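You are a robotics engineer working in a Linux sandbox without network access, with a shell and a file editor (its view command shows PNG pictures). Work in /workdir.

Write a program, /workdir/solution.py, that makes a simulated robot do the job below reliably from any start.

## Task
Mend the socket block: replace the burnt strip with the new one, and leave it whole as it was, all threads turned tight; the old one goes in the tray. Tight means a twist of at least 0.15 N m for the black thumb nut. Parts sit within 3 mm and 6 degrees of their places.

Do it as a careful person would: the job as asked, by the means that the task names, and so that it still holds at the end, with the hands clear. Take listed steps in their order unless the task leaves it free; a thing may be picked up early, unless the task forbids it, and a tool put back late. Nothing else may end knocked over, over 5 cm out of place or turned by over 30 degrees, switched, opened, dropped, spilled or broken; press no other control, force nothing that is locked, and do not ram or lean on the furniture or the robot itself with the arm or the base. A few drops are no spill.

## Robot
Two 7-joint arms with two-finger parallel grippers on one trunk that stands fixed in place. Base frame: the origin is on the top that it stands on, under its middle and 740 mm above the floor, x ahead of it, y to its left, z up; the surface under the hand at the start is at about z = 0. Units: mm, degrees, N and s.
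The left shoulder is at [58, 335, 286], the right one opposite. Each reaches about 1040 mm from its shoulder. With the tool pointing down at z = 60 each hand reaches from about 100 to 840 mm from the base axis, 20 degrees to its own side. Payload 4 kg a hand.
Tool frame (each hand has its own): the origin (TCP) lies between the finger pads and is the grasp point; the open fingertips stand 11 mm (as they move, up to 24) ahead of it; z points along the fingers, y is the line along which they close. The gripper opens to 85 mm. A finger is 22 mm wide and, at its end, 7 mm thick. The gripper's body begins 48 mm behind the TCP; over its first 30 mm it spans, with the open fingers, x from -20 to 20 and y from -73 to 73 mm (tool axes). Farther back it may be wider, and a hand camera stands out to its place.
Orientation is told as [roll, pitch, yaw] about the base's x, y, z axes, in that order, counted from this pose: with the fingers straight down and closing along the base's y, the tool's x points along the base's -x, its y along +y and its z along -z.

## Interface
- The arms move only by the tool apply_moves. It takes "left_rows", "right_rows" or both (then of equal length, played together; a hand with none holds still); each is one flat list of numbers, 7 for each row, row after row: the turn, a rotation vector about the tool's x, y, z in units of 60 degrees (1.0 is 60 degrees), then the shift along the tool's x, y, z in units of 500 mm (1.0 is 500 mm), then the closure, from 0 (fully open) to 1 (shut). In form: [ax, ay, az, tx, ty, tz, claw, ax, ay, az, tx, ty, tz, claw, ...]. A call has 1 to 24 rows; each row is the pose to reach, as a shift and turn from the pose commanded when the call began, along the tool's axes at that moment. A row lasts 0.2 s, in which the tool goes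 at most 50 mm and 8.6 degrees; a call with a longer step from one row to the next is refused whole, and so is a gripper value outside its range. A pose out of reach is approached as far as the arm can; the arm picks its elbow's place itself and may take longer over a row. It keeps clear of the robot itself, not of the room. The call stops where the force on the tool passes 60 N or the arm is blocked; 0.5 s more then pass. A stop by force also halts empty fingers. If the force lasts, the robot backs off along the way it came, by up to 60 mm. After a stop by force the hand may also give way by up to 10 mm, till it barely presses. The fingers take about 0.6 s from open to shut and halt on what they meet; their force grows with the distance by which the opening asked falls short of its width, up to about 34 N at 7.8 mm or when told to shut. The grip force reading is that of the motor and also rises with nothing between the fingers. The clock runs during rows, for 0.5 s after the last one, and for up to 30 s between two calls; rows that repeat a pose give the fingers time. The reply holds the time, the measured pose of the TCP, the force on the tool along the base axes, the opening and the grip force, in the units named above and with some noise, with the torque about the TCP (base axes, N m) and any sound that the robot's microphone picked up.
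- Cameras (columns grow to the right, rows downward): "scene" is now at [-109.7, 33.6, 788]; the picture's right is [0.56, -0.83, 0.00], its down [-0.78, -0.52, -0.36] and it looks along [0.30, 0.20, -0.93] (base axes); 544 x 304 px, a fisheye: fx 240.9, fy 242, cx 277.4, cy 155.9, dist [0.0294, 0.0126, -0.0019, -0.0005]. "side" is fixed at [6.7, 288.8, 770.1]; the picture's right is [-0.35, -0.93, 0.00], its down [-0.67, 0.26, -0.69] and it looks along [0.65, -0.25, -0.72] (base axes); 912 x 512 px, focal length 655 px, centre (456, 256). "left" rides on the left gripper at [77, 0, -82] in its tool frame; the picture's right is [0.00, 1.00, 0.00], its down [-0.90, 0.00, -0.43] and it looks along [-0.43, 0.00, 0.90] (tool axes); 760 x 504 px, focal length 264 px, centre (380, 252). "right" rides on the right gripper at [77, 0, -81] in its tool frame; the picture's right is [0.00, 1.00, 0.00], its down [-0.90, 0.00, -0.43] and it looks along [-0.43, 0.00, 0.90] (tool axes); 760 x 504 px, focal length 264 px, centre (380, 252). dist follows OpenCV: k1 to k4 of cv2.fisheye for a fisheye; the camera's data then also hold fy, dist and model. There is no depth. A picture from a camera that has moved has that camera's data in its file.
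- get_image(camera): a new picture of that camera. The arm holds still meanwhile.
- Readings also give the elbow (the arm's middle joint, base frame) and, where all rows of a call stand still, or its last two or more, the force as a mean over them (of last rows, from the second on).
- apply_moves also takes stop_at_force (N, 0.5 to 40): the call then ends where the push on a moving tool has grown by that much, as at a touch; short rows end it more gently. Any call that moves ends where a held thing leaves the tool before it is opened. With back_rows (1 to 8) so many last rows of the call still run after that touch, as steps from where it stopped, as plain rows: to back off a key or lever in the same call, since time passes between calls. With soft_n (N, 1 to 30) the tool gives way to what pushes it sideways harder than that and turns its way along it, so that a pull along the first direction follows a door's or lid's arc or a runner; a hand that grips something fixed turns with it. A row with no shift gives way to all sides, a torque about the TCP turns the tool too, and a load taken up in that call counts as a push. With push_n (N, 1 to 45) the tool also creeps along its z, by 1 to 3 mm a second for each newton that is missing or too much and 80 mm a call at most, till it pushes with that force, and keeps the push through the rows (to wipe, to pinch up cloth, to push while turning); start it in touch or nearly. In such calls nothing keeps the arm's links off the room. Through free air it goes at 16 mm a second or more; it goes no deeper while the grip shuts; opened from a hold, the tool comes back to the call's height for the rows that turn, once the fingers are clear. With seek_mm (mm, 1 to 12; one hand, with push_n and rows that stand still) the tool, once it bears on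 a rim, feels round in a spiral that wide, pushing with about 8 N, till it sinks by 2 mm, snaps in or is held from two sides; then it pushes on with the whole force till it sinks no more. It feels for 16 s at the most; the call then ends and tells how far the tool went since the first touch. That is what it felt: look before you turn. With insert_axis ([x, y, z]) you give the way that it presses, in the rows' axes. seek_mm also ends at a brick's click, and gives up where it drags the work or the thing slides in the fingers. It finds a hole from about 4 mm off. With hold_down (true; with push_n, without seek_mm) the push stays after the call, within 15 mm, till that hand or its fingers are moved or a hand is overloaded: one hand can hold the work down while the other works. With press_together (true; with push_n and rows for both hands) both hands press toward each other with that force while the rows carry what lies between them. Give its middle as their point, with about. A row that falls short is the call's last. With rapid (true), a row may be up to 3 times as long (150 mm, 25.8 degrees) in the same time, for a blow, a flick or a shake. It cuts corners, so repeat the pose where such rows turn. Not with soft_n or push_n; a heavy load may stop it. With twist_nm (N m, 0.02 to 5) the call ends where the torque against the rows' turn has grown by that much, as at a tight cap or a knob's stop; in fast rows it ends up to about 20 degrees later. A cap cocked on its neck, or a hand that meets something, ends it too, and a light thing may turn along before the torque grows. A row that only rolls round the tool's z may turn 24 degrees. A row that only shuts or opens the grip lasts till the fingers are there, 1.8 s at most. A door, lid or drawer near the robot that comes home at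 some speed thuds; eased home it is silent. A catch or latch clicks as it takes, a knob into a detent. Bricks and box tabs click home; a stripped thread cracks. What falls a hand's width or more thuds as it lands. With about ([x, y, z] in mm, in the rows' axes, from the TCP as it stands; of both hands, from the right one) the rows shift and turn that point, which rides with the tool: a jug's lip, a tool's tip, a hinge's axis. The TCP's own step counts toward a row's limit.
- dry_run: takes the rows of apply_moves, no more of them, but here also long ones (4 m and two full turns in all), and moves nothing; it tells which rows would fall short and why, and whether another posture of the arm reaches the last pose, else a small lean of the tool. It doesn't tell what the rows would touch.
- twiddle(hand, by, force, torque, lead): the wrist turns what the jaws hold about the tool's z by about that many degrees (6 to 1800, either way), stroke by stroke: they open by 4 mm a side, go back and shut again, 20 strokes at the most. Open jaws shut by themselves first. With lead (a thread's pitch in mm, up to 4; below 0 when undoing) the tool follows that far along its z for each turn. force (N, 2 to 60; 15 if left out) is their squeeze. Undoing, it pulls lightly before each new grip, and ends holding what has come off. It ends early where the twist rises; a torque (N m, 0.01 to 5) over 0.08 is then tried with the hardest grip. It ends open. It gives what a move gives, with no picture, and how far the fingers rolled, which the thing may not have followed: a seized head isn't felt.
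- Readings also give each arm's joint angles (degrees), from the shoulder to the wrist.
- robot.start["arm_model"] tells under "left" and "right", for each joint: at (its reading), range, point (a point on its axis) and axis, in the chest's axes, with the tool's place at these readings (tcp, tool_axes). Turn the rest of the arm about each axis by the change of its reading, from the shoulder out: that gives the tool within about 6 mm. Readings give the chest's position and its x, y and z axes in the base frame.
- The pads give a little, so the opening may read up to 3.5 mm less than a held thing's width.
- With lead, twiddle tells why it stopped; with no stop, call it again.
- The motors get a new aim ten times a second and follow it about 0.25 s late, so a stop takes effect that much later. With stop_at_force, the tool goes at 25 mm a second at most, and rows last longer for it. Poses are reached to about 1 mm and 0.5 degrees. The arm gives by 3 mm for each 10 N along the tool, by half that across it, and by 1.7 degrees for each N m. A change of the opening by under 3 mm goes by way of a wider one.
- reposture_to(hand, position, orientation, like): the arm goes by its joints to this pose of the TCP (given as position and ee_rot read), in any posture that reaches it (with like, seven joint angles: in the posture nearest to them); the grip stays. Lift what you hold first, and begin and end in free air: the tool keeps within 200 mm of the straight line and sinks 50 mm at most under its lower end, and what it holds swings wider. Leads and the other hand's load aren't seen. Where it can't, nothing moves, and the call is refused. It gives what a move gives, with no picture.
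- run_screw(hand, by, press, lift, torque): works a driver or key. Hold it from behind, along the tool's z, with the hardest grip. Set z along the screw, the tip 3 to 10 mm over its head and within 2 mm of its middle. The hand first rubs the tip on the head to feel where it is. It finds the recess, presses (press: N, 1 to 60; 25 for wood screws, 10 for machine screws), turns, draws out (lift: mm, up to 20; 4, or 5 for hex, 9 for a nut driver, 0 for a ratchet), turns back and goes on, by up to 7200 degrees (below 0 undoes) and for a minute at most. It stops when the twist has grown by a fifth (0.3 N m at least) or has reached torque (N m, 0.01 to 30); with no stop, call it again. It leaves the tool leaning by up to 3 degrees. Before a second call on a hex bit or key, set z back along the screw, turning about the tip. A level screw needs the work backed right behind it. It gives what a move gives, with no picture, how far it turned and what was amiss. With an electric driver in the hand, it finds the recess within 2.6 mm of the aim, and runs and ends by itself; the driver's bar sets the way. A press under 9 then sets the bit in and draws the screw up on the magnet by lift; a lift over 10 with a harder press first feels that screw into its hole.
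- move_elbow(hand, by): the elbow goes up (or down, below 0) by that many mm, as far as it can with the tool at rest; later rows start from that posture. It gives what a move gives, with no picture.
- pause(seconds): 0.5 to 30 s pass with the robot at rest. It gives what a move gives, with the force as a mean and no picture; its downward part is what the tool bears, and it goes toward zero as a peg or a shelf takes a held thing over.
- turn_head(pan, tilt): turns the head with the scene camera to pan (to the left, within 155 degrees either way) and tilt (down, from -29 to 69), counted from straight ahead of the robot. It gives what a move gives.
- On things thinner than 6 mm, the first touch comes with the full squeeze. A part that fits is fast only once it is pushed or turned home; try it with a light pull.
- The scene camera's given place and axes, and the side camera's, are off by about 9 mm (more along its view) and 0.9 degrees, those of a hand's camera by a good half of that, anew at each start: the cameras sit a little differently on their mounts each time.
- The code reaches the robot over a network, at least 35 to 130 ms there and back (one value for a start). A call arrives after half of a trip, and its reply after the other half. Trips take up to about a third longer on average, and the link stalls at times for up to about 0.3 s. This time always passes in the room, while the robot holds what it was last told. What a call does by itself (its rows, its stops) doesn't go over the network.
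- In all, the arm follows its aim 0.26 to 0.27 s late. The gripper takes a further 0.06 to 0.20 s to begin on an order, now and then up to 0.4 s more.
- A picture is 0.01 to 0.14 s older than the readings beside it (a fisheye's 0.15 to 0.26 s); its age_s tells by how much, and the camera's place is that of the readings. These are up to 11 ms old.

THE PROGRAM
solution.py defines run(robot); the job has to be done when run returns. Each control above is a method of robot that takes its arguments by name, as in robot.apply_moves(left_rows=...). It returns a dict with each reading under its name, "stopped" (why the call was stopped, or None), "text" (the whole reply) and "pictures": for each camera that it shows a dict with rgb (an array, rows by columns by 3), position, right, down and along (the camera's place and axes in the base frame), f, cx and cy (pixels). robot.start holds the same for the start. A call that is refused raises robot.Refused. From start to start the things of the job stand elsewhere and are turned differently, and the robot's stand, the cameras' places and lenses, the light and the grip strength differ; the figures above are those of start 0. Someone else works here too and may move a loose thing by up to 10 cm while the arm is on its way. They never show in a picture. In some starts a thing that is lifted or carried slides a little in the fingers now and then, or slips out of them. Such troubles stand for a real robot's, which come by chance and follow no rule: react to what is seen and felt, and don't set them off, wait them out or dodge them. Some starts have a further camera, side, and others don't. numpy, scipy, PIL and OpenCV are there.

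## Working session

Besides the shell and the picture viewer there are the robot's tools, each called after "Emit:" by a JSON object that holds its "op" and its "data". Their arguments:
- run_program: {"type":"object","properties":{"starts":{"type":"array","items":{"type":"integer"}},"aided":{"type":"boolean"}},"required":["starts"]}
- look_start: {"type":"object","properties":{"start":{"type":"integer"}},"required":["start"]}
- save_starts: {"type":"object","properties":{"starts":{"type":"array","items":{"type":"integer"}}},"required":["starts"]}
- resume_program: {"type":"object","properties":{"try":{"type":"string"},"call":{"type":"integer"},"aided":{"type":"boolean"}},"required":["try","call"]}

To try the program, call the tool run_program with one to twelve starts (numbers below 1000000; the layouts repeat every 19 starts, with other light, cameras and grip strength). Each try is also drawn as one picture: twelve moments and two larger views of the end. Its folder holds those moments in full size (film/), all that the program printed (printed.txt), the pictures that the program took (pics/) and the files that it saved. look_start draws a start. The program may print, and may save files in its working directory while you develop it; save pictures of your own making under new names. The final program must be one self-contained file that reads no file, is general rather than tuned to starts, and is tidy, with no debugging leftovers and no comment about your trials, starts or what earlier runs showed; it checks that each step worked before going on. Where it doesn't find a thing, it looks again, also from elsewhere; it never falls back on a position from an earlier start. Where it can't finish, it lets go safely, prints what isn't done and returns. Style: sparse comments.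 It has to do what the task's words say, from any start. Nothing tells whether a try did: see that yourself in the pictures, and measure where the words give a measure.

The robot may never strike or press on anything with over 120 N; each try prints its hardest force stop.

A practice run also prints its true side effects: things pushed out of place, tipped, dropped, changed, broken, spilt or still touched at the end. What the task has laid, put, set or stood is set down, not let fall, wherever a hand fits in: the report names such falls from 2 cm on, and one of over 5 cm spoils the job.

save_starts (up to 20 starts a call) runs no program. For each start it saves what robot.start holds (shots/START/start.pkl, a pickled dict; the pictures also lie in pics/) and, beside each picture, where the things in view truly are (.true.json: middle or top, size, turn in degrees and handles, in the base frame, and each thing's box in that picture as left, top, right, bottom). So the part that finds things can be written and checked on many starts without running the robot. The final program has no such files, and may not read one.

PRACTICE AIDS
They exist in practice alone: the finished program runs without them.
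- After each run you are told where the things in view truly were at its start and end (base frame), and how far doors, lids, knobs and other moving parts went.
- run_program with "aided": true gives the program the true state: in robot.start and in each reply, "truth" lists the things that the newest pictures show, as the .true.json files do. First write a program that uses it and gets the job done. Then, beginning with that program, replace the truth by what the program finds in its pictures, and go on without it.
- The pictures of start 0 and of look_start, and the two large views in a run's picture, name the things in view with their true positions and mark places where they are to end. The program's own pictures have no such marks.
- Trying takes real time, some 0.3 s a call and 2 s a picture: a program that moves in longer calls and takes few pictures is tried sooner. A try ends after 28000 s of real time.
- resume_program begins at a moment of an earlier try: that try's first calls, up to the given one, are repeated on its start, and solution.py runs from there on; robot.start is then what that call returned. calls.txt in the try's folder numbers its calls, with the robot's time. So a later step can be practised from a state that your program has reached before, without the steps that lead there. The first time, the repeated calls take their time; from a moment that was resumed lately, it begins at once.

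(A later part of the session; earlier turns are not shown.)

```bash
cd /workdir && sed -n 560,1080p src/d_job.py
```

```text
        arm.go(start, 2)
        return False

    def still_held(self, arm):
        if not self.load.kind.fills(arm.width, 16):
            raise Setback(f'the {self.load.kind.name} slipped out of the fingers')

    def check_hold(self, arm):
        """Looks whether the part has slid in the fingers, and takes note of it."""
        kind, shots, pose = self.load.kind, [self.eyes.shoot(arm)], arm.pose @ self.held
        fits = [fit(kind.marks, shots, pose.moved(-UP * down), TILTED if kind.long else SUNK) for down in (0, 7)]
        sure, seen = max(((agreement(kind.marks[0], shots, seen)[0], seen) for seen in fits), key=lambda pair: pair[0])
        slide = pose.inverse() @ seen
        if sure < .6 or norm(slide.p) > 12 or slide.tilt > 10:
            raise Setback(f'the {kind.name} does not sit well in the fingers')
        if norm(slide.p[::2]) > (3.5 if kind is NEW else 2) or slide.tilt > (2.5 if kind is NEW else 1.5):
            self.held = self.held @ Pose(slide.p * (1, 0, 1), spin(rotvec(slide.R) * ACROSS))

    def let_go(self, arm):
        part, self.load = self.load, None
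        part.pose = arm.pose @ self.held
        arm.grip(22. if part.kind is NEW and self.on_block(part) else max(part.kind.opening, arm.width + 10))
        self.back_off(arm)

    def touch_down(self, arm, end, beyond, force):
        """Lowers the tool till it touches, slowly at the last; gives its height above the end pose."""
        if arm.pose.p[2] < end.p[2] + 14 or not arm.go(arm.corrected(end.moved(UP * 10)), 5, stop_at_force=force):
            arm.go(arm.corrected(end.moved(-UP * beyond)), 2, stop_at_force=force)
        self.still_held(arm)
        return arm.pose.p[2] - end.p[2]

    def set_down(self, arm, end):
        part = self.load
        self.carry(arm, end)
        if not -8 < self.touch_down(arm, end, 10, 3) < 12:
            self.solids[f'doubt {len(self.solids)}'], part.spot = part.solid(end @ self.held), None
            raise Setback(f'the {part.kind.name} did not come down on a bare place')
        self.let_go(arm)

    def park(self, part):
        self.set_down(self.worker, self.tool_for(part.kind, self.held, self.spot(part)))
        part.pose = flat((*part.pose.p[:2], part.spot.p[2]), part.pose.heading)
        part.steady = True

    def put_in(self, end, mouth, force):
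        """Brings the held part over its place, which it meets at the height of the mouth, and feels it in."""
        arm, kind, target, snaps = self.worker, self.load.kind, end @ self.held, self.rig.snaps
        self.carry(arm, end)
        if kind is not NUT:
            self.check_hold(arm)
        end = target @ self.held.inverse()
        above = end.moved(UP * (mouth + 2.5))
        if arm.pose.p[2] > above.p[2] + 4:
            arm.settle(Pose((*end.p[:2], arm.pose.p[2]), end.R), .8)
            if arm.go(arm.corrected(above), 4, stop_at_force=force) and arm.pose.p[2] > above.p[2] + 4:
                raise Setback(f'the {kind.name} met something above its place')
        arm.settle(above, .5, 4)
        arm.go(arm.corrected(end.moved(-UP * 5)), 2, stop_at_force=force)
        feels = [dict(force=3, circle=circle) for circle in (1.5, 2.5, 2.5, 3.5)] if kind.long else \
            [dict(force=force), dict(force=10, seek_mm=3), dict(force=10, seek_mm=5)]
        height, slack = arm.pose.p[2], 1.
        while height > end.p[2] + slack and not (kind is OUTLET and self.rig.snaps > snaps):
            self.still_held(arm)
            if not feels:
                raise Setback(f'the {kind.name} does not go into its place')
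            height, slack = arm.press(**feels.pop(0)), 2.
        self.still_held(arm)

    def hold_pose(self, u, heading, lean):
        z, width = (STUD_TOP - 11, 6) if u in STUDS else (OUTLET_TOP, 0)
        point = self.block.at((u + (0 if u in STUDS else -2), 0, z))
        return pinch(point, self.block.heading + heading, lean, 0, width, 180)

    def plan_hold(self, u, outlet):
        """The helper's pose and posture on the block that leave the worker the most room."""
        worker, helper = self.worker, self.helper
        grip = pinch(outlet.pose.p, self.block.heading, 0, OUTLET.clear, OUTLET.held)
        there = self.tool_for(OUTLET, grip.inverse() @ outlet.pose, self.spot(outlet))
        postures = [worker.solve(pose) for pose in (grip, grip.moved(UP * 45), there.moved(UP * 45), there)]
        balls = np.vstack([worker.balls(q, OUTLET.opening) for q in postures if q is not None])
        solids = [self.solids['table'], self.solids['leaflet'], self.tray.solid()]
        options = []
        for heading, lean, swivel in product((-20, -10, 0, 10, 20), (30, 38), (-30, -15, 0, 15, 30)):
            pose = self.hold_pose(u, heading, lean)
            q = helper.solve(pose, swivel)
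            if q is not None and helper.solve(pose.moved(UP * 30), swivel) is not None:
                own = helper.balls(q, 20)
                room = min(apart(own[:25], balls), 60) + min(apart(own, balls), 30)
                if min(solid.gap(own) for solid in solids) > 10 and self.wall.gap(own) > 0:
                    options.append((room - .05 * abs(swivel) - .05 * abs(heading), heading, lean, swivel))
        if not options:
            raise Stuck('the other hand can not hold the block down')
        _, heading, lean, swivel = max(options)
        return self.hold_pose(u, heading, lean), swivel

    def hold_block(self, u, outlet):
        """The helper holds the block down, on an outlet or by a stud."""
        arm = self.helper
        pose, swivel = self.plan_hold(u, outlet)
        arm.grip(20. if u in STUDS else 0.)
        above = pose.moved(UP * 30)
        self.travel(arm, above, arm.solve(above, swivel))
        arm.settle(pose.moved(UP * 14), 1.)
        self.holding = u
        if u in STUDS:
            arm.go(arm.corrected(pose), 4, stop_at_force=5)
            arm.grip(0.)
            if not 2 < arm.width < 10:
                raise Setback('the other hand missed the stud')
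        elif not arm.go(arm.corrected(pose.moved(-UP * 5)), 3, stop_at_force=3):
            raise Setback('the other hand did not find the block')
        arm.push([arm.aim] * 4, 12, hold_down=True)
        arm.aim = arm.pose

    def release_block(self):
        if self.holding is not None:
            if self.holding in STUDS:
                self.helper.grip(20.)
            self.holding = None
            self.helper.shift(UP * 30 - self.helper.aim.R[:, 2] * 10, 15)

    def recover(self):
        """Frees both hands: what is held goes to its spot if it can, else straight down."""
        part, arm = self.load, self.carrier
        if part and arm is self.worker:
            with suppress(Setback):
                self.still_held(arm)
                self.park(part)
        if self.load:
            with suppress(Setback):
                self.still_held(arm)
                arm.shift(-UP * 100, 3, stop_at_force=3)
            self.let_go(arm)
            part.pose = flat((*part.pose.p[:2], min(part.pose.p[2], BOARD_TOP + 30 * self.on_block(part))),
                             part.pose.heading)
        self.release_block()
        for arm in self.rig.arms:
            if arm.pose.p[2] < 100:
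                arm.grip(min(85, max(arm.opening, arm.width + 10)))
                self.back_off(arm)
        if self.block:
            self.rest(self.helper)


# ---------------------------------------------------------------- the job

class Job(Handler):
    def far_grips(self, strip):
        """Leaning pinches of the strip, the plainest first; a skew one swings it round as the fingers shut."""
        solids, things = self.obstacles((self.new,)), self.obstacles(('table', 'board', self.new))
        kind, options = self.new.kind, []
        for arm, along, way, skew, lean in product(self.rig.arms, range(-84, 85, 12) if kind is NEW else (-84, *kind.grips, 84),
                                                   (0, 180), range(-50, 51, 10), (0, 20, 35, 45, 53, 60, 66)):
            point, heading = strip.at(AHEAD * along), strip.heading + way + skew
            astray = abs(wrap(heading - arm.azimuth(point)))
            if astray < 70 and abs(along) + 18 / np.cos(np.radians(skew)) + abs(skew) / 8 < 104:
                stretch = max(0, norm(arm.wrist(pinch(point, heading, lean, 3, kind.held))) - 700)
                cost = abs(skew) + .7 * lean + .2 * abs(along) + .3 * astray + .7 * stretch + 35 * (arm is self.helper)
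                options.append((cost, arm, point, heading, lean, skew))
        for _, arm, point, heading, lean, skew in sorted(options, key=lambda option: option[0]):
            for clear, spare in ((3, 22), (7, 22), (3, 8)):
                opening = min(80, kind.held + spare + 40 * np.tan(np.radians(abs(skew))))
                grip = pinch(point, heading, lean, clear, kind.held)
                if arm.reaches(grip) and room_to_shut(grip, opening, kind.held, solids) > 0:
                    swept = np.vstack([placed(strip.turned(angle, point), kind.balls + (0, 0, 0, -2))
                                       for angle in np.linspace(0, skew, 6)[1:]])
                    if all(solid.gap(swept) > 0 for solid in things if skew):
                        yield arm, grip, point, opening, strip.turned(skew, point)
                    break

    def stages(self):
        """Places on the board for the strip; those from which it can be fitted cost least."""
        solids, home = self.obstacles(('table', 'board', self.new)), self.block @ self.new.home
        away, stages = norm(self.new.pose.p - self.worker.shoulder), []
        room = 18 if self.new.kind is NEW else 28
        for u, v, heading in product(range(-120, 321, 40), range(-170, 61, 20), range(-90, 90, 15)):
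            pose = self.block @ flat((u, v, BOARD_TOP), heading)
            balls = placed(pose, NEW.balls)
            if board_inset(self.block, balls[:, :3]).min() < 10 or min(solid.gap(balls) for solid in solids) < room:
                continue
            distance = norm(pose.p - self.worker.shoulder)
            if self.choose_grip(self.new, pose, home, (0,), 12):
                stages.append((.3 * abs(heading), pose))
            elif self.choose_grip(self.new, pose, home, slack=12):
                stages.append((50 + .3 * abs(heading), pose))
            elif distance < away - 60:
                stages.append((distance, pose))
        return stages

    def plan_fetch(self):
        solids, things = self.obstacles((self.new,)), self.obstacles(('table', 'board', self.new))
        stages, plans = self.stages(), []
        for count, (arm, grip, point, opening, strip) in enumerate(self.far_grips(self.new.pose)):
            if count > 80 or len(plans) > 5:
                break
            away = UP * 35 - grip.R[:, 2] * 20
            start = self.posture(arm, grip.moved(away), solids, 4)
            descent = start is not None and arm.trace(start, between(grip.moved(away), grip, 10))
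            if not self.untried(grip) or not descent or self.gap(arm, descent[-1], solids) < 0:
                continue
            held = grip.inverse() @ strip
            load, ends = placed(held, self.new.kind.balls), []
            for cost, stage in stages:
                end = self.tool_for(NEW, held, stage, facing(grip))
                turn = abs(wrap(stage.heading - strip.heading, 180))
                ends.append((cost + .3 * norm(end.p - grip.p) + .5 * turn, end))
            ends = ((cost, end) for cost, end in sorted(ends, key=lambda entry: entry[0]) if arm.reaches(end)
                    and all(solid.gap(placed(end, hand_balls(30))) > 4 for solid in things))
            for _, (cost, end) in zip(range(12), ends):
                if self.lowest_way(arm, descent[-1], grip, end, load, solids, 8):
                    plans.append((cost, arm, grip, point, opening, away, start, end))
                    break
            if plans and plans[-1][0] < 400:
                break
        return min(plans, key=lambda plan: plan[0])[1:] if plans else None

    def restage(self):
        """Moves the new strip to a better place. False if neither hand can."""
        self.rest(self.worker)
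        plan = self.plan_fetch()
        if plan is None:
            return False
        arm, grip, point, opening, away, start, end = plan
        self.tried.append(grip)
        self.reach_for(arm, self.new, grip, opening, away, start)
        self.close_on(arm, self.new, point)
        self.set_down(arm, end)
        self.rest(self.helper)
        return True

    def roll_back(self):
        """Tips a fallen strip over its edge with the shut fingers. False if there is no room for that."""
        arm, strip = self.worker, self.new
        _, width, height = strip.kind.size
        solids, things = self.obstacles((strip,)), self.obstacles(('table', 'board', strip))
        heading = strip.pose.heading + 180 * (abs(wrap(strip.pose.heading - arm.azimuth(strip.pose.p))) > 90)
        touch = np.array([0, -width, height - DEEP])
        arc = [touch - 6 * ACROSS, *[spin(-AHEAD * angle * SWEEP) @ touch * (1, 1, 1) + SLIDE * ACROSS for angle in range(0, 61, 10)]]
        if FLAT: arc = [touch - 6 * ACROSS, *[touch + (0, k * 3, k * 3 * SLOPE) for k in range(7)]]
        for side, along in product(ROLLED.get(strip.kind, ()), strip.kind.grips):
            way = [pinch(strip.pose.at((along, side * (y + width / 2 - 7.5), z)), heading, 0, 0, 0) for _, y, z in arc]
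            landed = placed(strip.pose @ Pose(ACROSS * side * 18), strip.kind.balls)
            if (all(solid.gap(landed) > 0 for solid in things) and room_to_shut(way[0], 0, 0, solids) > 2
                    and board_inset(self.block, landed[:, :3]).min() > 4 and arm.solve(way[0].moved(UP * 45)) is not None):
                self.reach_for(arm, strip, way[0], 0.)
                strip.steady = False
                arm.play([arm.corrected(pose) for pose in way[1:]], stop_at_force=4)
                self.back_off(arm)
                return True
        return False

    def fetch_strip(self):
        """Brings the new strip to where the worker can take it, the right way up."""
        for _ in range(6):
            if self.new.kind is NEW and self.choose_grip(self.new, self.new.pose, self.block @ self.new.home):
                return
            if not (self.roll_back() or self.restage()):
                self.drag(self.new)
            self.locate(self.new)
        raise Setback('the new strip is still not ready to hand')

    def lay_out(self):
        self.locate(self.new)
        self.fetch_strip()
        small = [*self.outlets, *self.nuts]
        for order in ([*small, self.cover], [self.cover, *small]):
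            for part in order:
                part.spot = None
            with suppress(Setback):
                return [self.spot(part) for part in order]
        raise Setback('there is no room to put the parts aside')

    def plan_strokes(self, nut):
        """The lean, middle heading and half sweep of the longest strokes that the arm can give the nut."""
        arm, point = self.worker, self.block.at(nut.home.p) + UP * 25
        middle, best = arm.azimuth(point), None
        for lean in (0, 20, 28):
            q = arm.solve(pinch(point, middle, lean, NUT.clear, NUT.held))
            for half in (150, 120, 90, 70, 60, 55, 50, 45, 40, 30) if q is not None else ():
                ways = [self.stroke(point, lean, middle, middle + side * half, 0, 8) for side in (-1, 1)]
                if all(self.passes(arm, arm.trace(q, way), [self.solids['leaflet']], margin=15) for way in ways):
                    best = (lean, middle, half) if best is None or half > best[2] + 15 else best
                    break
        if best is None:
            raise Stuck('a thumb nut is out of reach')
        return best

    @staticmethod
    def stroke(point, lean, start, end, rise=0., step=None):
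        n = max(1, int(np.ceil(abs(end - start) / (step or (8 if lean else 22)))))
        return [pinch(point + UP * rise * k / n, start + (end - start) * k / n, lean, NUT.clear, NUT.held)
                for k in range(1, n + 1)]

    def heading_near(self, middle):
        return middle + wrap(facing(self.worker.aim) - middle)

    def turn_to(self, point, lean, middle, heading, rise=0., step=None, **options):
        """Turns the hand round the nut's axis."""
        arm, now = self.worker, self.heading_near(middle)
        start = pinch(point, now, lean, NUT.clear, NUT.held)
        if norm(start.p - arm.aim.p) > .01 or norm(rotvec(start.R.T @ arm.aim.R)) > .01:
            arm.go(start, 10)
        return arm.play(self.stroke(point, lean, now, heading, rise, step), **options)

    def regrip(self, point, lean, middle, heading):
        if abs(self.heading_near(middle) - heading) > 2:
            self.worker.grip(NUT.opening)
            self.turn_to(point, lean, middle, heading)
        self.worker.grip(0.)
        if not NUT.fills(self.worker.width):
            raise Setback('the fingers lost the thumb nut')

    def unscrew(self, nut):
        arm, point = self.worker, self.block.at(nut.home.p)
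        lean, middle, half = self.plan_strokes(nut)
        start, end, lead = middle - half, middle + half, PITCH * half / 180
        risen = np.clip(nut.pose.p[2] - point[2] - 1, 0, THREAD)
        arm.opening, nut.steady = NUT.opening, False
        self.travel(arm, pinch(point + UP * 30, middle, lean, NUT.clear, NUT.held))
        self.turn_to(point + UP * 30, lean, middle, start)
        arm.settle(pinch(point + UP * (risen + 18), start, lean, NUT.clear, NUT.held), .8)
        self.descend(arm, nut, pinch(point + UP * risen, start, lean, NUT.clear, NUT.held))
        while risen < 2 * THREAD:
            here = point + UP * min(risen, THREAD)
            nut.pose = flat(here)
            self.regrip(here, lean, middle, start)
            self.turn_to(here, lean, middle, end, lead if lean and risen < THREAD else 0)
            risen += lead
            if risen > THREAD + .1:
                self.note_hold(arm, nut, here)
                if self.comes_free(arm):
                    self.turn_to(point + UP * (THREAD + 8), lean, middle, middle)
                    return
                self.load = None
        raise Setback('a thumb nut does not come off')

    def tighten(self, point, lean, middle, half):
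        """Turns the nut on in small steps from a fresh grip; gives the highest twist over three steps running."""
        arm, twists, best = self.worker, [], 0.
        self.regrip(point, lean, middle, middle + half)
        for pose in self.stroke(point, lean, middle + half, middle - half, step=4):
            arm.go(pose)
            twists.append(arm.torque[2] + np.cross(arm.pose.p - point, arm.force)[2] / 1000)
            best = max(best, sum(twists[-3:]) / 3)
            if best > FIRM:
                break
        return best

    def screw_on(self, nut, lean, middle, half):
        arm, point, left, twists = self.worker, self.block.at(nut.home.p), THREAD, []
        self.load, nut.pose = None, flat(point + UP * THREAD)
        while left > -THREAD:
            start = self.heading_near(middle)
            lead = PITCH * (start - middle + half) / 360
            met = self.turn_to(point + UP * max(left, 0), lean, middle, middle - half,
                               -lead if lean and left > 0 else 0, 5 if left - lead < .7 else None, twist_nm=.12)
            left -= PITCH * (start - self.heading_near(middle)) / 360
            here = point + UP * max(left, 0)
            if met:
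                twists.append(self.tighten(here, lean, middle, min(half, 45)))
                left -= PITCH / 6
            # A weak grip slips off the lobes before the nut is firm; then it has to be tight twice over.
            if max(twists, default=0) > FIRM or sum(twist > TIGHT for twist in twists) > 1:
                arm.grip(NUT.opening)
                self.back_off(arm)
                return
            self.regrip(here, lean, middle, middle + half)
        raise Setback('a thumb nut does not draw tight')

    def on_stud(self, nut):
        off = nut.pose.p - self.block.at(nut.home.p)
        return norm(off[:2]) < 8 and -5 < off[2] < THREAD + 3

    def remove(self, part):
        """Takes a thumb nut or the cover off the block and puts it aside."""
        self.check_block()
        self.locate(part)
        if not self.parked(part):
            if part.kind is NUT and self.on_stud(part):
                self.unscrew(part)
            else:
                self.take(part, self.spot(part))
            self.park(part)

    def remove_outlet(self, outlet):
        arm, last = self.worker, outlet is self.outlets[-1]
        u = STUDS[-1] if last else OUTLETS[-1]
        if self.holding is None:
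            self.check_block()
            self.locate(outlet)
            if self.parked(outlet):
                return
        if self.at_home(outlet) and self.holding != u:
            self.release_block()
            self.travel(arm, pinch(self.spot(outlet).p + UP * 60, self.block.heading, 0, 0, 40))
            self.hold_block(u, outlet)
        self.take(outlet, self.spot(outlet))
        self.park(outlet)
        if last:
            self.release_block()
            self.rest(self.helper)
            self.rig.snaps = 0

    def in_tray(self):
        ends = self.tray.pose.local(self.burnt.pose.at(box(*BURNT.size)))
        return np.all(np.abs(ends) < np.array(TRAY.size) / (2, 2, 1) + (0, 0, 3))

    def discard_strip(self):
        self.locate(self.tray)
        self.check_block()
        self.locate(self.burnt)
        if not self.in_tray():
            target = self.tray.pose @ Pose(UP * TRAY_FLOOR)
            self.take(self.burnt, target)
            self.set_down(self.worker, self.tool_for(BURNT, self.held, target))
            self.locate(self.burnt)
            self.locate(self.tray)
        if not self.in_tray():
            raise Setback('the burnt strip is not in the tray')

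    def found_home(self, part):
        self.locate(part)
        if self.on_block(part) and not self.at_home(part):
            with suppress(Setback):
                self.check_block()
            part.steady = False
            self.locate(part)
        return self.at_home(part)

    def fit(self, part, mouth, force):
        if self.on_block(part) and self.found_home(part):
            return
        if self.on_block(part):
            self.take(part, self.spot(part))
            self.park(part)
        self.check_block()
        self.locate(part)
        if part is self.new:
            self.fetch_strip()
        target = self.block @ part.home
        self.take(part, target)
        self.put_in(self.tool_for(part.kind, self.held, target), mouth, force)
        self.let_go(self.worker)
        if not self.found_home(part):
            raise Setback(f'the {part.kind.name} is not in its place')

    def fit_nut(self, nut):
        self.check_block()
        lean, middle, half = self.plan_strokes(nut)
        self.locate(nut)
        target = (self.block @ nut.home).moved(UP * THREAD)
        if self.on_stud(nut):
            self.unscrew(nut)
        else:
            self.take(nut, target, (lean,))
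        self.put_in(self.tool_for(NUT, self.held, target, middle), 6, 6)
        self.screw_on(nut, lean, middle, half)
        nut.pose = self.block @ nut.home
        if not self.found_home(nut):
            raise Setback('a thumb nut is tight before it is down')

    def press_outlets(self):
        """Presses the outlets down, unless all have been heard to snap home and stay there."""
        arm = self.worker
        if self.rig.snaps < len(self.outlets):
            self.check_block()
            arm.grip(0.)
            for outlet in self.outlets:
                top = pinch(outlet.pose.at(UP * OUTLET.size[2]), self.block.heading, 0, 0, 0)
                self.travel(arm, top.moved(UP * 12))
                if not arm.go(arm.corrected(top.moved(-UP * 8)), 2, stop_at_force=3):
                    raise Setback('the fingers did not find an outlet')
                arm.press(12)
                arm.shift(UP * 20)
            self.rig.snaps = len(self.outlets)

    def steps(self):
        ends = list(zip(('far', 'near'), self.nuts))
        places = list(zip(('far', 'middle', 'near'), self.outlets))
        return [('find the block', self.find_block),
                ('find the tray and the new strip', self.look_round),
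                ('bring the new strip within reach', self.lay_out),
                *[(f'take off the {end} thumb nut', self.remove, nut) for end, nut in ends],
                ('take off the cover', self.remove, self.cover),
                *[(f'pull off the {place} outlet', self.remove_outlet, outlet) for place, outlet in places],
                ('put the burnt strip in the tray', self.discard_strip),
                ('fit the new strip', self.fit, self.new, 5, 5),
                *[(f'snap on the {place} outlet', self.fit, outlet, 6, 8) for place, outlet in places],
                ('put on the cover', self.fit, self.cover, 16, 5),
                ('see that the outlets are home', self.press_outlets),
                *[(f'screw the {end} thumb nut tight', self.fit_nut, nut) for end, nut in reversed(ends)],
                ('see that the outlets stayed home', self.press_outlets),
                ('take the hand away', lambda: self.rest(self.worker))]

    def attempt(self, step, *arguments, tries=9):
        for _ in range(tries):
            try:
                return step(*arguments)
            except MISHAPS as mishap:
                print(f'Setback: {mishap}.')
                with suppress(*MISHAPS):
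                    self.recover()
        raise Stuck('a step failed every time')


def run(robot):
    job = Job(robot)
    steps = job.steps()
    try:
        while steps:
            job.attempt(*steps[0][1:])
            steps.pop(0)
        print('The socket block is mended and the burnt strip is in the tray.')
    except Exception as reason:
        with suppress(Exception):
            job.recover()
            if job.block:
                job.rest(job.worker)
        print(f'Stopped: {reason}. Not done: {"; ".join(step[0] for step in steps)}.')
```

```bash
cd /workdir && cat src/c_sight.py; cat dev/x_roll.py; cat dev/mk.sh
```

```text
# ---------------------------------------------------------------- seeing

# Which of a thing's own three shifts and three turns a fit may change.
LYING, LEVELLED, TILTED, FREE, SUNK = [0, 1, 5], [0, 1, 2, 5], [0, 1, 2, 4, 5], [0, 1, 2, 3, 4, 5], [1, 2]


def ramp(value, low, high):
    return np.clip((value - low) / (high - low), 0, 1)


def finger_hulls(width):
    tip, half = tip_ahead(width), width / 2
    pad = [(x, half + y, tip - z) for x in (-11, 11) for y, z in ((0, 0), (7.5, 0), (0, 38), (14, 38))]
    links = [(x, half + y, tip - z) for x in (-18, 18) for y, z in ((0, 38), (20, 40), (28, 52))]
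    links += [(x, y, z) for x in (-20, 20) for y, z in ((0, -85), (46 + width / 4, -58), (45, -100))]
    return [np.array(hull) * (1, side, 1) for hull in (pad, links) for side in (-1, 1)] + [box(44, 70, -55, -100)]


class Shot:
    """A picture and its camera. Colours are counted from that of the wood in it."""

    def __init__(self, picture):
        self.given = Pose(picture['position'], np.array([picture[axis] for axis in ('right', 'down', 'along')]).T)
        self.camera = self.given
        self.focal = np.array([picture['f'], picture.get('fy', picture['f'])])
        self.centre = np.array([picture['cx'], picture['cy']]) - .5
        self.fisheye = picture['dist'] if picture.get('model') == 'fisheye' else None
        rgb = np.float32(picture['rgb']) + 4
        sample = np.log(rgb[::4, ::4].reshape(-1, 3))
        sample = sample[sample[:, 1] > np.log(40)]
        tint, wood = sample - sample[:, 1:2], np.array([.14, 0, -.3])
        for within in (.16, .1, .08):
            near = norm(tint - wood) < within
            wood = np.median(tint[near], axis=0)
        self.rgb = rgb / np.float32(np.exp(wood + np.median(sample[near, 1])))
        self.seen, self.maps = np.ones(rgb.shape[:2], bool), {}

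    def colour(self, name):
        if name not in self.maps:
            r, g, b = np.moveaxis(self.rgb, 2, 0)

            def pin():
                around = cv2.morphologyEx(self.rgb, cv2.MORPH_CLOSE, np.ones((21, 21)))
                return (ramp(1 - g / around[..., 1], .1, .6) * ramp(around[..., 1], .75, .9)
                        * ramp(around[..., 2] / around[..., 0], 1.15, 1.3) * ramp(b / r, 1.05, 1.2))
            self.maps[name] = {
                'red': lambda: ramp(r / g, 1.2, 2.2) * ramp(b / g, .7, .95),
                'brass': lambda: ramp(b / g, .85, .55) * ramp(r / g, 1.8, 1.3),
                'orange': lambda: ramp(r - g, .08, .22) * ramp(b / g, 1.25, 1.1),
                'grey': lambda: ramp(b / r, 1.08, 1.35),
                'paper': lambda: ramp(b / r, 1.08, 1.3) * ramp(g, .9, 1.15),
                'white': lambda: ramp(b / r, 1.08, 1.3) * ramp(g, 1.1, 1.4),
                'slate': lambda: ramp(b / r, 1.1, 1.45) * ramp(g, .12, .26) * ramp(g, .9, .7),
                'black': lambda: ramp(2.5 * r - 1.5 * b, .6, .25) * ramp(g, .9, .65),
                'scorched': lambda: ramp(b / r, 1.25, .95) * ramp(r, .65, .5),
                'charred': lambda: ramp(g, .52, .38),
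                'wood': lambda: ramp(np.hypot(np.log(r / g), np.log(b / g)), .24, .16) * ramp(g, .45, .6),
                'light': lambda: g, 'pin': pin}[name]()
        return self.maps[name]

    def pixels(self, points):
        local = self.camera.local(points)
        if self.fisheye is None:
            return local[..., :2] / np.maximum(local[..., 2:], 1e-3) * self.focal + self.centre
        out = norm(local[..., :2])[..., None] + 1e-9
        angle = np.arctan2(out, local[..., 2:])
        bent = angle * np.polyval([*self.fisheye[::-1], 1], angle ** 2)
        return local[..., :2] / out * bent * self.focal + self.centre

    def around(self, corners, margin, stride=1):
        """The pixels, as columns and rows, of the box around these points."""
        pixels, size = self.pixels(corners), self.seen.shape[::-1]
        low, high = (np.clip(end, 0, size).astype(int) for end in (pixels.min(0) - margin, pixels.max(0) + margin))
        return np.mgrid[low[0]:high[0]:stride, low[1]:high[1]:stride].reshape(2, -1).T

    def depth(self, pieces, pose, pixels):
        """How many pixels deep inside the outline of the pieces each pixel lies."""
        rays, depth = (pixels - self.centre) / self.focal, np.full(len(pixels), -99.)
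        for corners, solid in pieces:
            planes = ConvexHull(np.vstack([self.camera.local(pose.at(corners)), np.zeros(3)])).equations
            sides = planes[np.abs(planes[:, 3]) < 1e-6]
            sides = sides / norm(sides[:, :2])[:, None] * self.focal[0]
            outside = (sides[:, :2] @ rays.T + sides[:, 2:3]).max(0)
            depth = np.maximum(depth, -outside) if solid else np.minimum(depth, outside)
        return depth

    def hide(self, corners, pose, margin=2):
        pixels = self.around(pose.at(corners), margin)
        column, row = pixels[self.depth([(corners, 1)], pose, pixels) > -margin].T
        self.seen[row, column] = False

    def sample(self, colour, points):
        """The colour's strength at these points of the room, and whether they are in view."""
        pixels = np.float32(self.pixels(points).clip(-9, 9999))
        return [cv2.remap(np.float32(image), pixels, None, cv2.INTER_LINEAR)
                for image in (self.colour(colour) * self.seen, self.seen)]


def fit(looks, shots, pose, ways, blurs=(3., 1.5, .7)):
    """Moves the pose till the looks cover their colours in the shots."""
    def moved(x):
        change = np.zeros(6)
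        change[ways] = x
        return pose @ Pose(change[:3], spin(change[3:]))
    x = np.zeros(len(ways))
    for blur in blurs:
        bands = []
        for look, shot in product(looks, shots):
            pixels = shot.around(moved(x).at(look.corners), 4 * blur, 1 + int(blur / 1.4))
            pixels = pixels[np.abs(shot.depth(look.pieces, moved(x), pixels)) < 2.5 * blur + 1]
            pixels = pixels[shot.seen[pixels[:, 1], pixels[:, 0]]]
            image = cv2.GaussianBlur(shot.colour(look.colour), (0, 0), blur)
            bands.append((look, shot, pixels, image[pixels[:, 1], pixels[:, 0]]))

        def misfit(x):
            return np.concatenate([expit(shot.depth(look.pieces, moved(x), pixels) / (.6 * blur + .15)) - seen
                                   for look, shot, pixels, seen in bands] + [.05 * x])
        x = least_squares(misfit, x, bounds=(-50, 50), loss='soft_l1', f_scale=.25, x_scale='jac', ftol=1e-4,
                          max_nfev=10).x
    return moved(x)


def compared(look, shots, pose):
    """For the pixels in view in and around the look: how deep inside they lie, and the strength of its colour."""
    samples = []
    for shot in shots:
        pixels = shot.around(pose.at(look.corners), 5)
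        depth = shot.depth(look.pieces, pose, pixels)
        near = shot.seen[pixels[:, 1], pixels[:, 0]] & (depth > -4)
        samples.append((depth[near], shot.colour(look.colour)[pixels[near, 1], pixels[near, 0]]))
    return np.hstack(samples)


def agreement(look, shots, pose):
    """How well, from 0 to 1, the look and its border match the colour, and what share of it is in view."""
    depth, image = compared(look, shots, pose)
    both = np.array([expit(depth / .4), image])
    inside, border = (2 * a @ b / max(a @ a + b @ b, 1) for a, b in (both, 1 - both[:, depth < 4]))
    spread = pose.at(np.linspace(look.corners.min(0), look.corners.max(0), 20)[None])
    return min(inside, border + .15), max(shot.sample(look.colour, spread)[1].mean() for shot in shots)


def explained(look, shots, pose):
    """How much of its colour the look accounts for, less what it claims in vain."""
    depth, image = compared(look, shots, pose)
    return np.sum(image[depth > 0] - .4)


def plan(look, heading, step, border):
    """The look as it shows from straight above, less a border that has to be free of its colour."""
    size = int((norm(look.corners[:, :2]).max() + border) / step) + 2
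    image = np.zeros((2 * size + 1, 2 * size + 1), np.uint8)
    for corners, solid in look.pieces:
        points = np.int32((flat(np.zeros(3), heading).at(corners)[:, :2] / step + size) * 16)
        cv2.fillConvexPoly(image, cv2.convexHull(points), solid, shift=4)
    zone = cv2.dilate(image, cv2.getStructuringElement(cv2.MORPH_ELLIPSE, (2 * round(border / step) + 1,) * 2))
    return np.float32(image / image.sum() - (zone - image) / min(image.sum(), (zone - image).sum()))


def overhead(colour, shots, points):
    """The colour's strength at a grid of points, as a mean over the shots that show them."""
    strength, seen = np.sum([shot.sample(colour, points) for shot in shots], axis=0)
    return strength / np.maximum(seen, 1)


def square(radius, step):
    line = np.arange(-radius, radius + step, step)
    return np.dstack([*np.meshgrid(line, line), np.zeros((len(line), len(line)))])


def sightings(looks, shots, middle, radius, step, count=4, period=180):
    """The likeliest level poses for the looks within the radius, the best first."""
    reach, border = max(norm(look.corners[:, :2]).max() for look in looks), 3 * step
    offsets = square(radius + reach + border, step)
    maps = [overhead(look.colour, shots, middle + offsets + UP * look.corners[:, 2].max()) for look in looks]
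    best, turn = np.full(maps[0].shape, -9.), np.zeros(maps[0].shape)
    for heading in np.arange(0, period, np.degrees(2.5 * step / reach)):
        score = np.mean([cv2.filter2D(image, -1, plan(look, heading, step, border), borderType=cv2.BORDER_CONSTANT)
                         for look, image in zip(looks, maps)], axis=0)
        best, turn = np.maximum(best, score), np.where(score > best, heading, turn)
    best[norm(offsets) > radius] = -9
    for _ in range(count):
        at = np.unravel_index(best.argmax(), best.shape)
        if best[at] > .1:
            yield flat(middle + offsets[at], turn[at])
        best[norm(offsets - offsets[at]) < 12 * step] = -9


def confirm(kind, shots, guess, ways=LYING):
    """The thing's pose next to the guess, and how surely it is there."""
    marks = kind.showing(guess)
    # Strips and cover look much alike one outlet further along.
    shifts = OUTLETS if kind.long and kind.held else [0]
    pose = max((fit(marks, shots, guess @ Pose(AHEAD * u), ways) for u in shifts),
               key=lambda pose: explained(marks[0], shots, pose))
    match, shown = agreement(marks[0], shots, pose)
    return pose, match * ramp(shown, .3, .6)


def find(kind, shots, near, radius, others=(), ways=LYING):
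    """The pose of such a thing within the radius, on the same level and none of the others; or None."""
    pose, sure = confirm(kind, shots, near, ways)
    if sure > .78 and norm((pose.p - near.p)[:2]) < 6:
        return pose
    found = []
    for guess in sightings(kind.looks, shots, near.p, radius, kind.step):
        if not kind.among(guess, others):
            guess = flat(guess.p, near.heading + wrap(guess.heading - near.heading, kind.period))
            pose, sure = confirm(kind, shots, guess, ways)
            if sure > .7 and pose.p[2] > -25:
                found.append((sure - norm(pose.p - near.p) / 3000, pose))
    return max(found, key=lambda entry: entry[0])[1] if found else None


def find_tipped(kind, shots, near, radius, others, least=.75):
    """The pose of such a thing that lies tipped over within the radius of the point; or None."""
    found = []
    for turn, marks in kind.tipped:
        lie = Pose(np.zeros(3), spin(turn))
        lie = lie.moved(-kind.foot(lie))
        # A bare outline is tried both ways round, has to match much better than marks do, and counts for less.
        bare = marks[0] in (KNOB, FLANK)
        guesses = sightings([look.placed(lie) for look in marks], shots[:1], near, radius, kind.step, period=360)
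        for guess, about in product(guesses, (0, 180) if bare else (0,)):
            if not kind.among(guess, others):
                pose = fit(marks, shots, fit(marks, shots[:1], guess.turned(about) @ lie, FREE, (5., 2.5)), FREE)
                match, shown = agreement(marks[0], shots, pose)
                if (match > (.93 if bare else least) and shown > .6 and abs(pose.tilt - norm(turn)) < 32
                        and norm(kind.foot(pose) - guess.p) < 40 and not kind.among(pose, others)):
                    support = sum(agreement(look, shots, pose)[0] > .85 for look in marks[1:])
                    found.append((match + .03 * support - bare, pose if pose.tilt > 6 else flat(pose.p, pose.heading)))
    return max(found, key=lambda entry: entry[0])[1] if found else None


def collar_up(shots, nut):
    """Whether what seems a nut's top is its underside, where the collar shades the ring around it."""
    ring = spin(np.outer(range(0, 360, 15), UP))[None, :, 0]
    inner, outer = (np.median(overhead('light', shots, nut.at(ring * radius + UP * 15))) for radius in (5.8, 9.6))
    return outer < .92 * inner


def rough_blocks(shots):
    """Where the block may be, going by its orange cover and white outlets; each points away from the robot."""
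    looks = [SHELL.repeated([UP * BASE_TOP]), Look('paper', *FACE.repeated(SEATS).pieces)]
    for pose in sightings(looks, shots, AHEAD * 300, 900, 4., 2):
        yield flat(pose.p, bearing(pose.p) + wrap(pose.heading - bearing(pose.p), 180))


def find_leaflet(shots, block):
    """The standing leaflet's pose, going by the edge of its front on the table; or None."""
    edge = [Look(colour, (box(420, 36, 0) + ACROSS * v, 1)) for colour, v in (('paper', -18), ('wood', 18))]
    found = []
    for foot in sightings(edge, shots, block.p, 600, 6., period=360):
        pose = fit([LEAFLET], shots, foot @ Pose(-ACROSS * 96), LYING, (8., 4., 2.))
        if overhead('wood', shots, pose.at([[(-230, 70, 0), (230, 70, 0)]])).max() > .4:
            found.append((agreement(LEAFLET, shots, pose)[0], pose))
    sure, pose = max(found, key=lambda entry: entry[0], default=(0, None))
    return pose if sure > .7 else None


def bare_wood(shots, block):
    """A test of whether the shots show nothing but wood at given points."""
    radius, step = 500, 2.
    points = block.at(square(radius, step) + UP * BOARD_TOP / 2)
    wood = np.max([shot.sample('wood', points)[0] for shot in shots], axis=0)
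    wood = cv2.medianBlur(np.uint8(wood > .5), 5)

    def bare(points):
        column, row = ((block.local(points)[:, :2] + radius) / step).astype(int).clip(0, len(wood) - 1).T
        return wood[row, column] > 0
    return bare


class Eyes:
    def __init__(self, rig):
        self.rig, self.leaflet = rig, None
        self.first = {name: Shot(picture) for name, picture in rig.robot.start['pictures'].items()}
        self.mounts = {arm: Pose(np.zeros(3)) for arm in rig.arms}
        for arm in rig.arms:
            self.prepare(self.first[arm.side], arm)

    def picture(self, camera):
        return Shot(self.rig.ask('get_image', camera=camera)['pictures'][camera])

    def shoot(self, arm):
        self.rig.call('pause', seconds=.5)
        return self.prepare(self.picture(arm.side), arm)

    def prepare(self, shot, arm):
        shot.camera = shot.given @ self.mounts[arm]
        for corners in finger_hulls(arm.width):
            shot.hide(corners, arm.pose)
        if self.leaflet is not None:
            shot.hide(LEAFLET.corners, self.leaflet, 6)
        return shot

    def calibrate(self, arm, shots, block):
        """Works out how the camera sits on its hand, and where the block is, from the outlets' pin holes."""
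        pins, marks = np.array([(0, -8, 18), (0, 8, 18)]), []
        for shot, seat in product(shots, SEATS):
            outlet = find(OUTLET, [shot], block @ flat(seat), 25, ways=LEVELLED)
            if outlet is not None:
                marks.append((shot, pins + seat, shot.pixels(outlet.at(pins))))
        if len(marks) < 10:
            raise Setback('the outlets do not show well enough')

        def misfit(x):
            for shot in shots:
                shot.camera = shot.given @ Pose(x[:3], spin(x[3:6]))
            pose = block @ flat(x[6:9], x[9])
            misses = [(shot.pixels(pose.at(points)) - pixels).ravel() for shot, points, pixels in marks]
            return np.concatenate([*misses, [.5 * x[8]]])
        x = least_squares(misfit, np.zeros(10), loss='soft_l1', f_scale=.3).x
        if np.median(np.abs(misfit(x))) > .5:
            raise Setback('the views of the block do not agree')
        self.mounts[arm] = Pose(x[:3], spin(x[3:6]))
        return block @ flat(x[6:9], x[9])


DEEP, SWEEP, SLIDE, FLAT, SLOPE = 3.5, 1, 1.5, False, 0
def run(robot):
    job = restored(robot); part = job.new; part.pose = job.block @ flat((0, -48, 10)); part.steady = False
    job.check_block(); job.locate(part); print('lie', part.lies.index(part.kind))
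    _rb = job.roll_back
    def rb():
        r = _rb()
        if r: job.view(part.pose.p, 240, job.block.heading); print('rolled', tell(job, truth_near(job, part)))
        return r
    job.roll_back = rb
    try: job.attempt(job.fit, part, 5, 5, tries=2)
    except Stuck: print('   STUCK', tell(job, truth_near(job, part))); return
    print('   fitted', tell(job, truth_near(job, part)))
# mk.sh RUN STATE_INDEX script.py
cd /workdir; python3 -c "
import pickle;S=pickle.load(open('runs/$1/states.pkl','rb'))[$2];open('/tmp/x.py','w').write('STATE = '+repr(S)+'\n'+open('dev/x_state.py').read()+open('$3').read());print('call',S['n'])"; bash dev/build.sh dev /tmp/x.py
```

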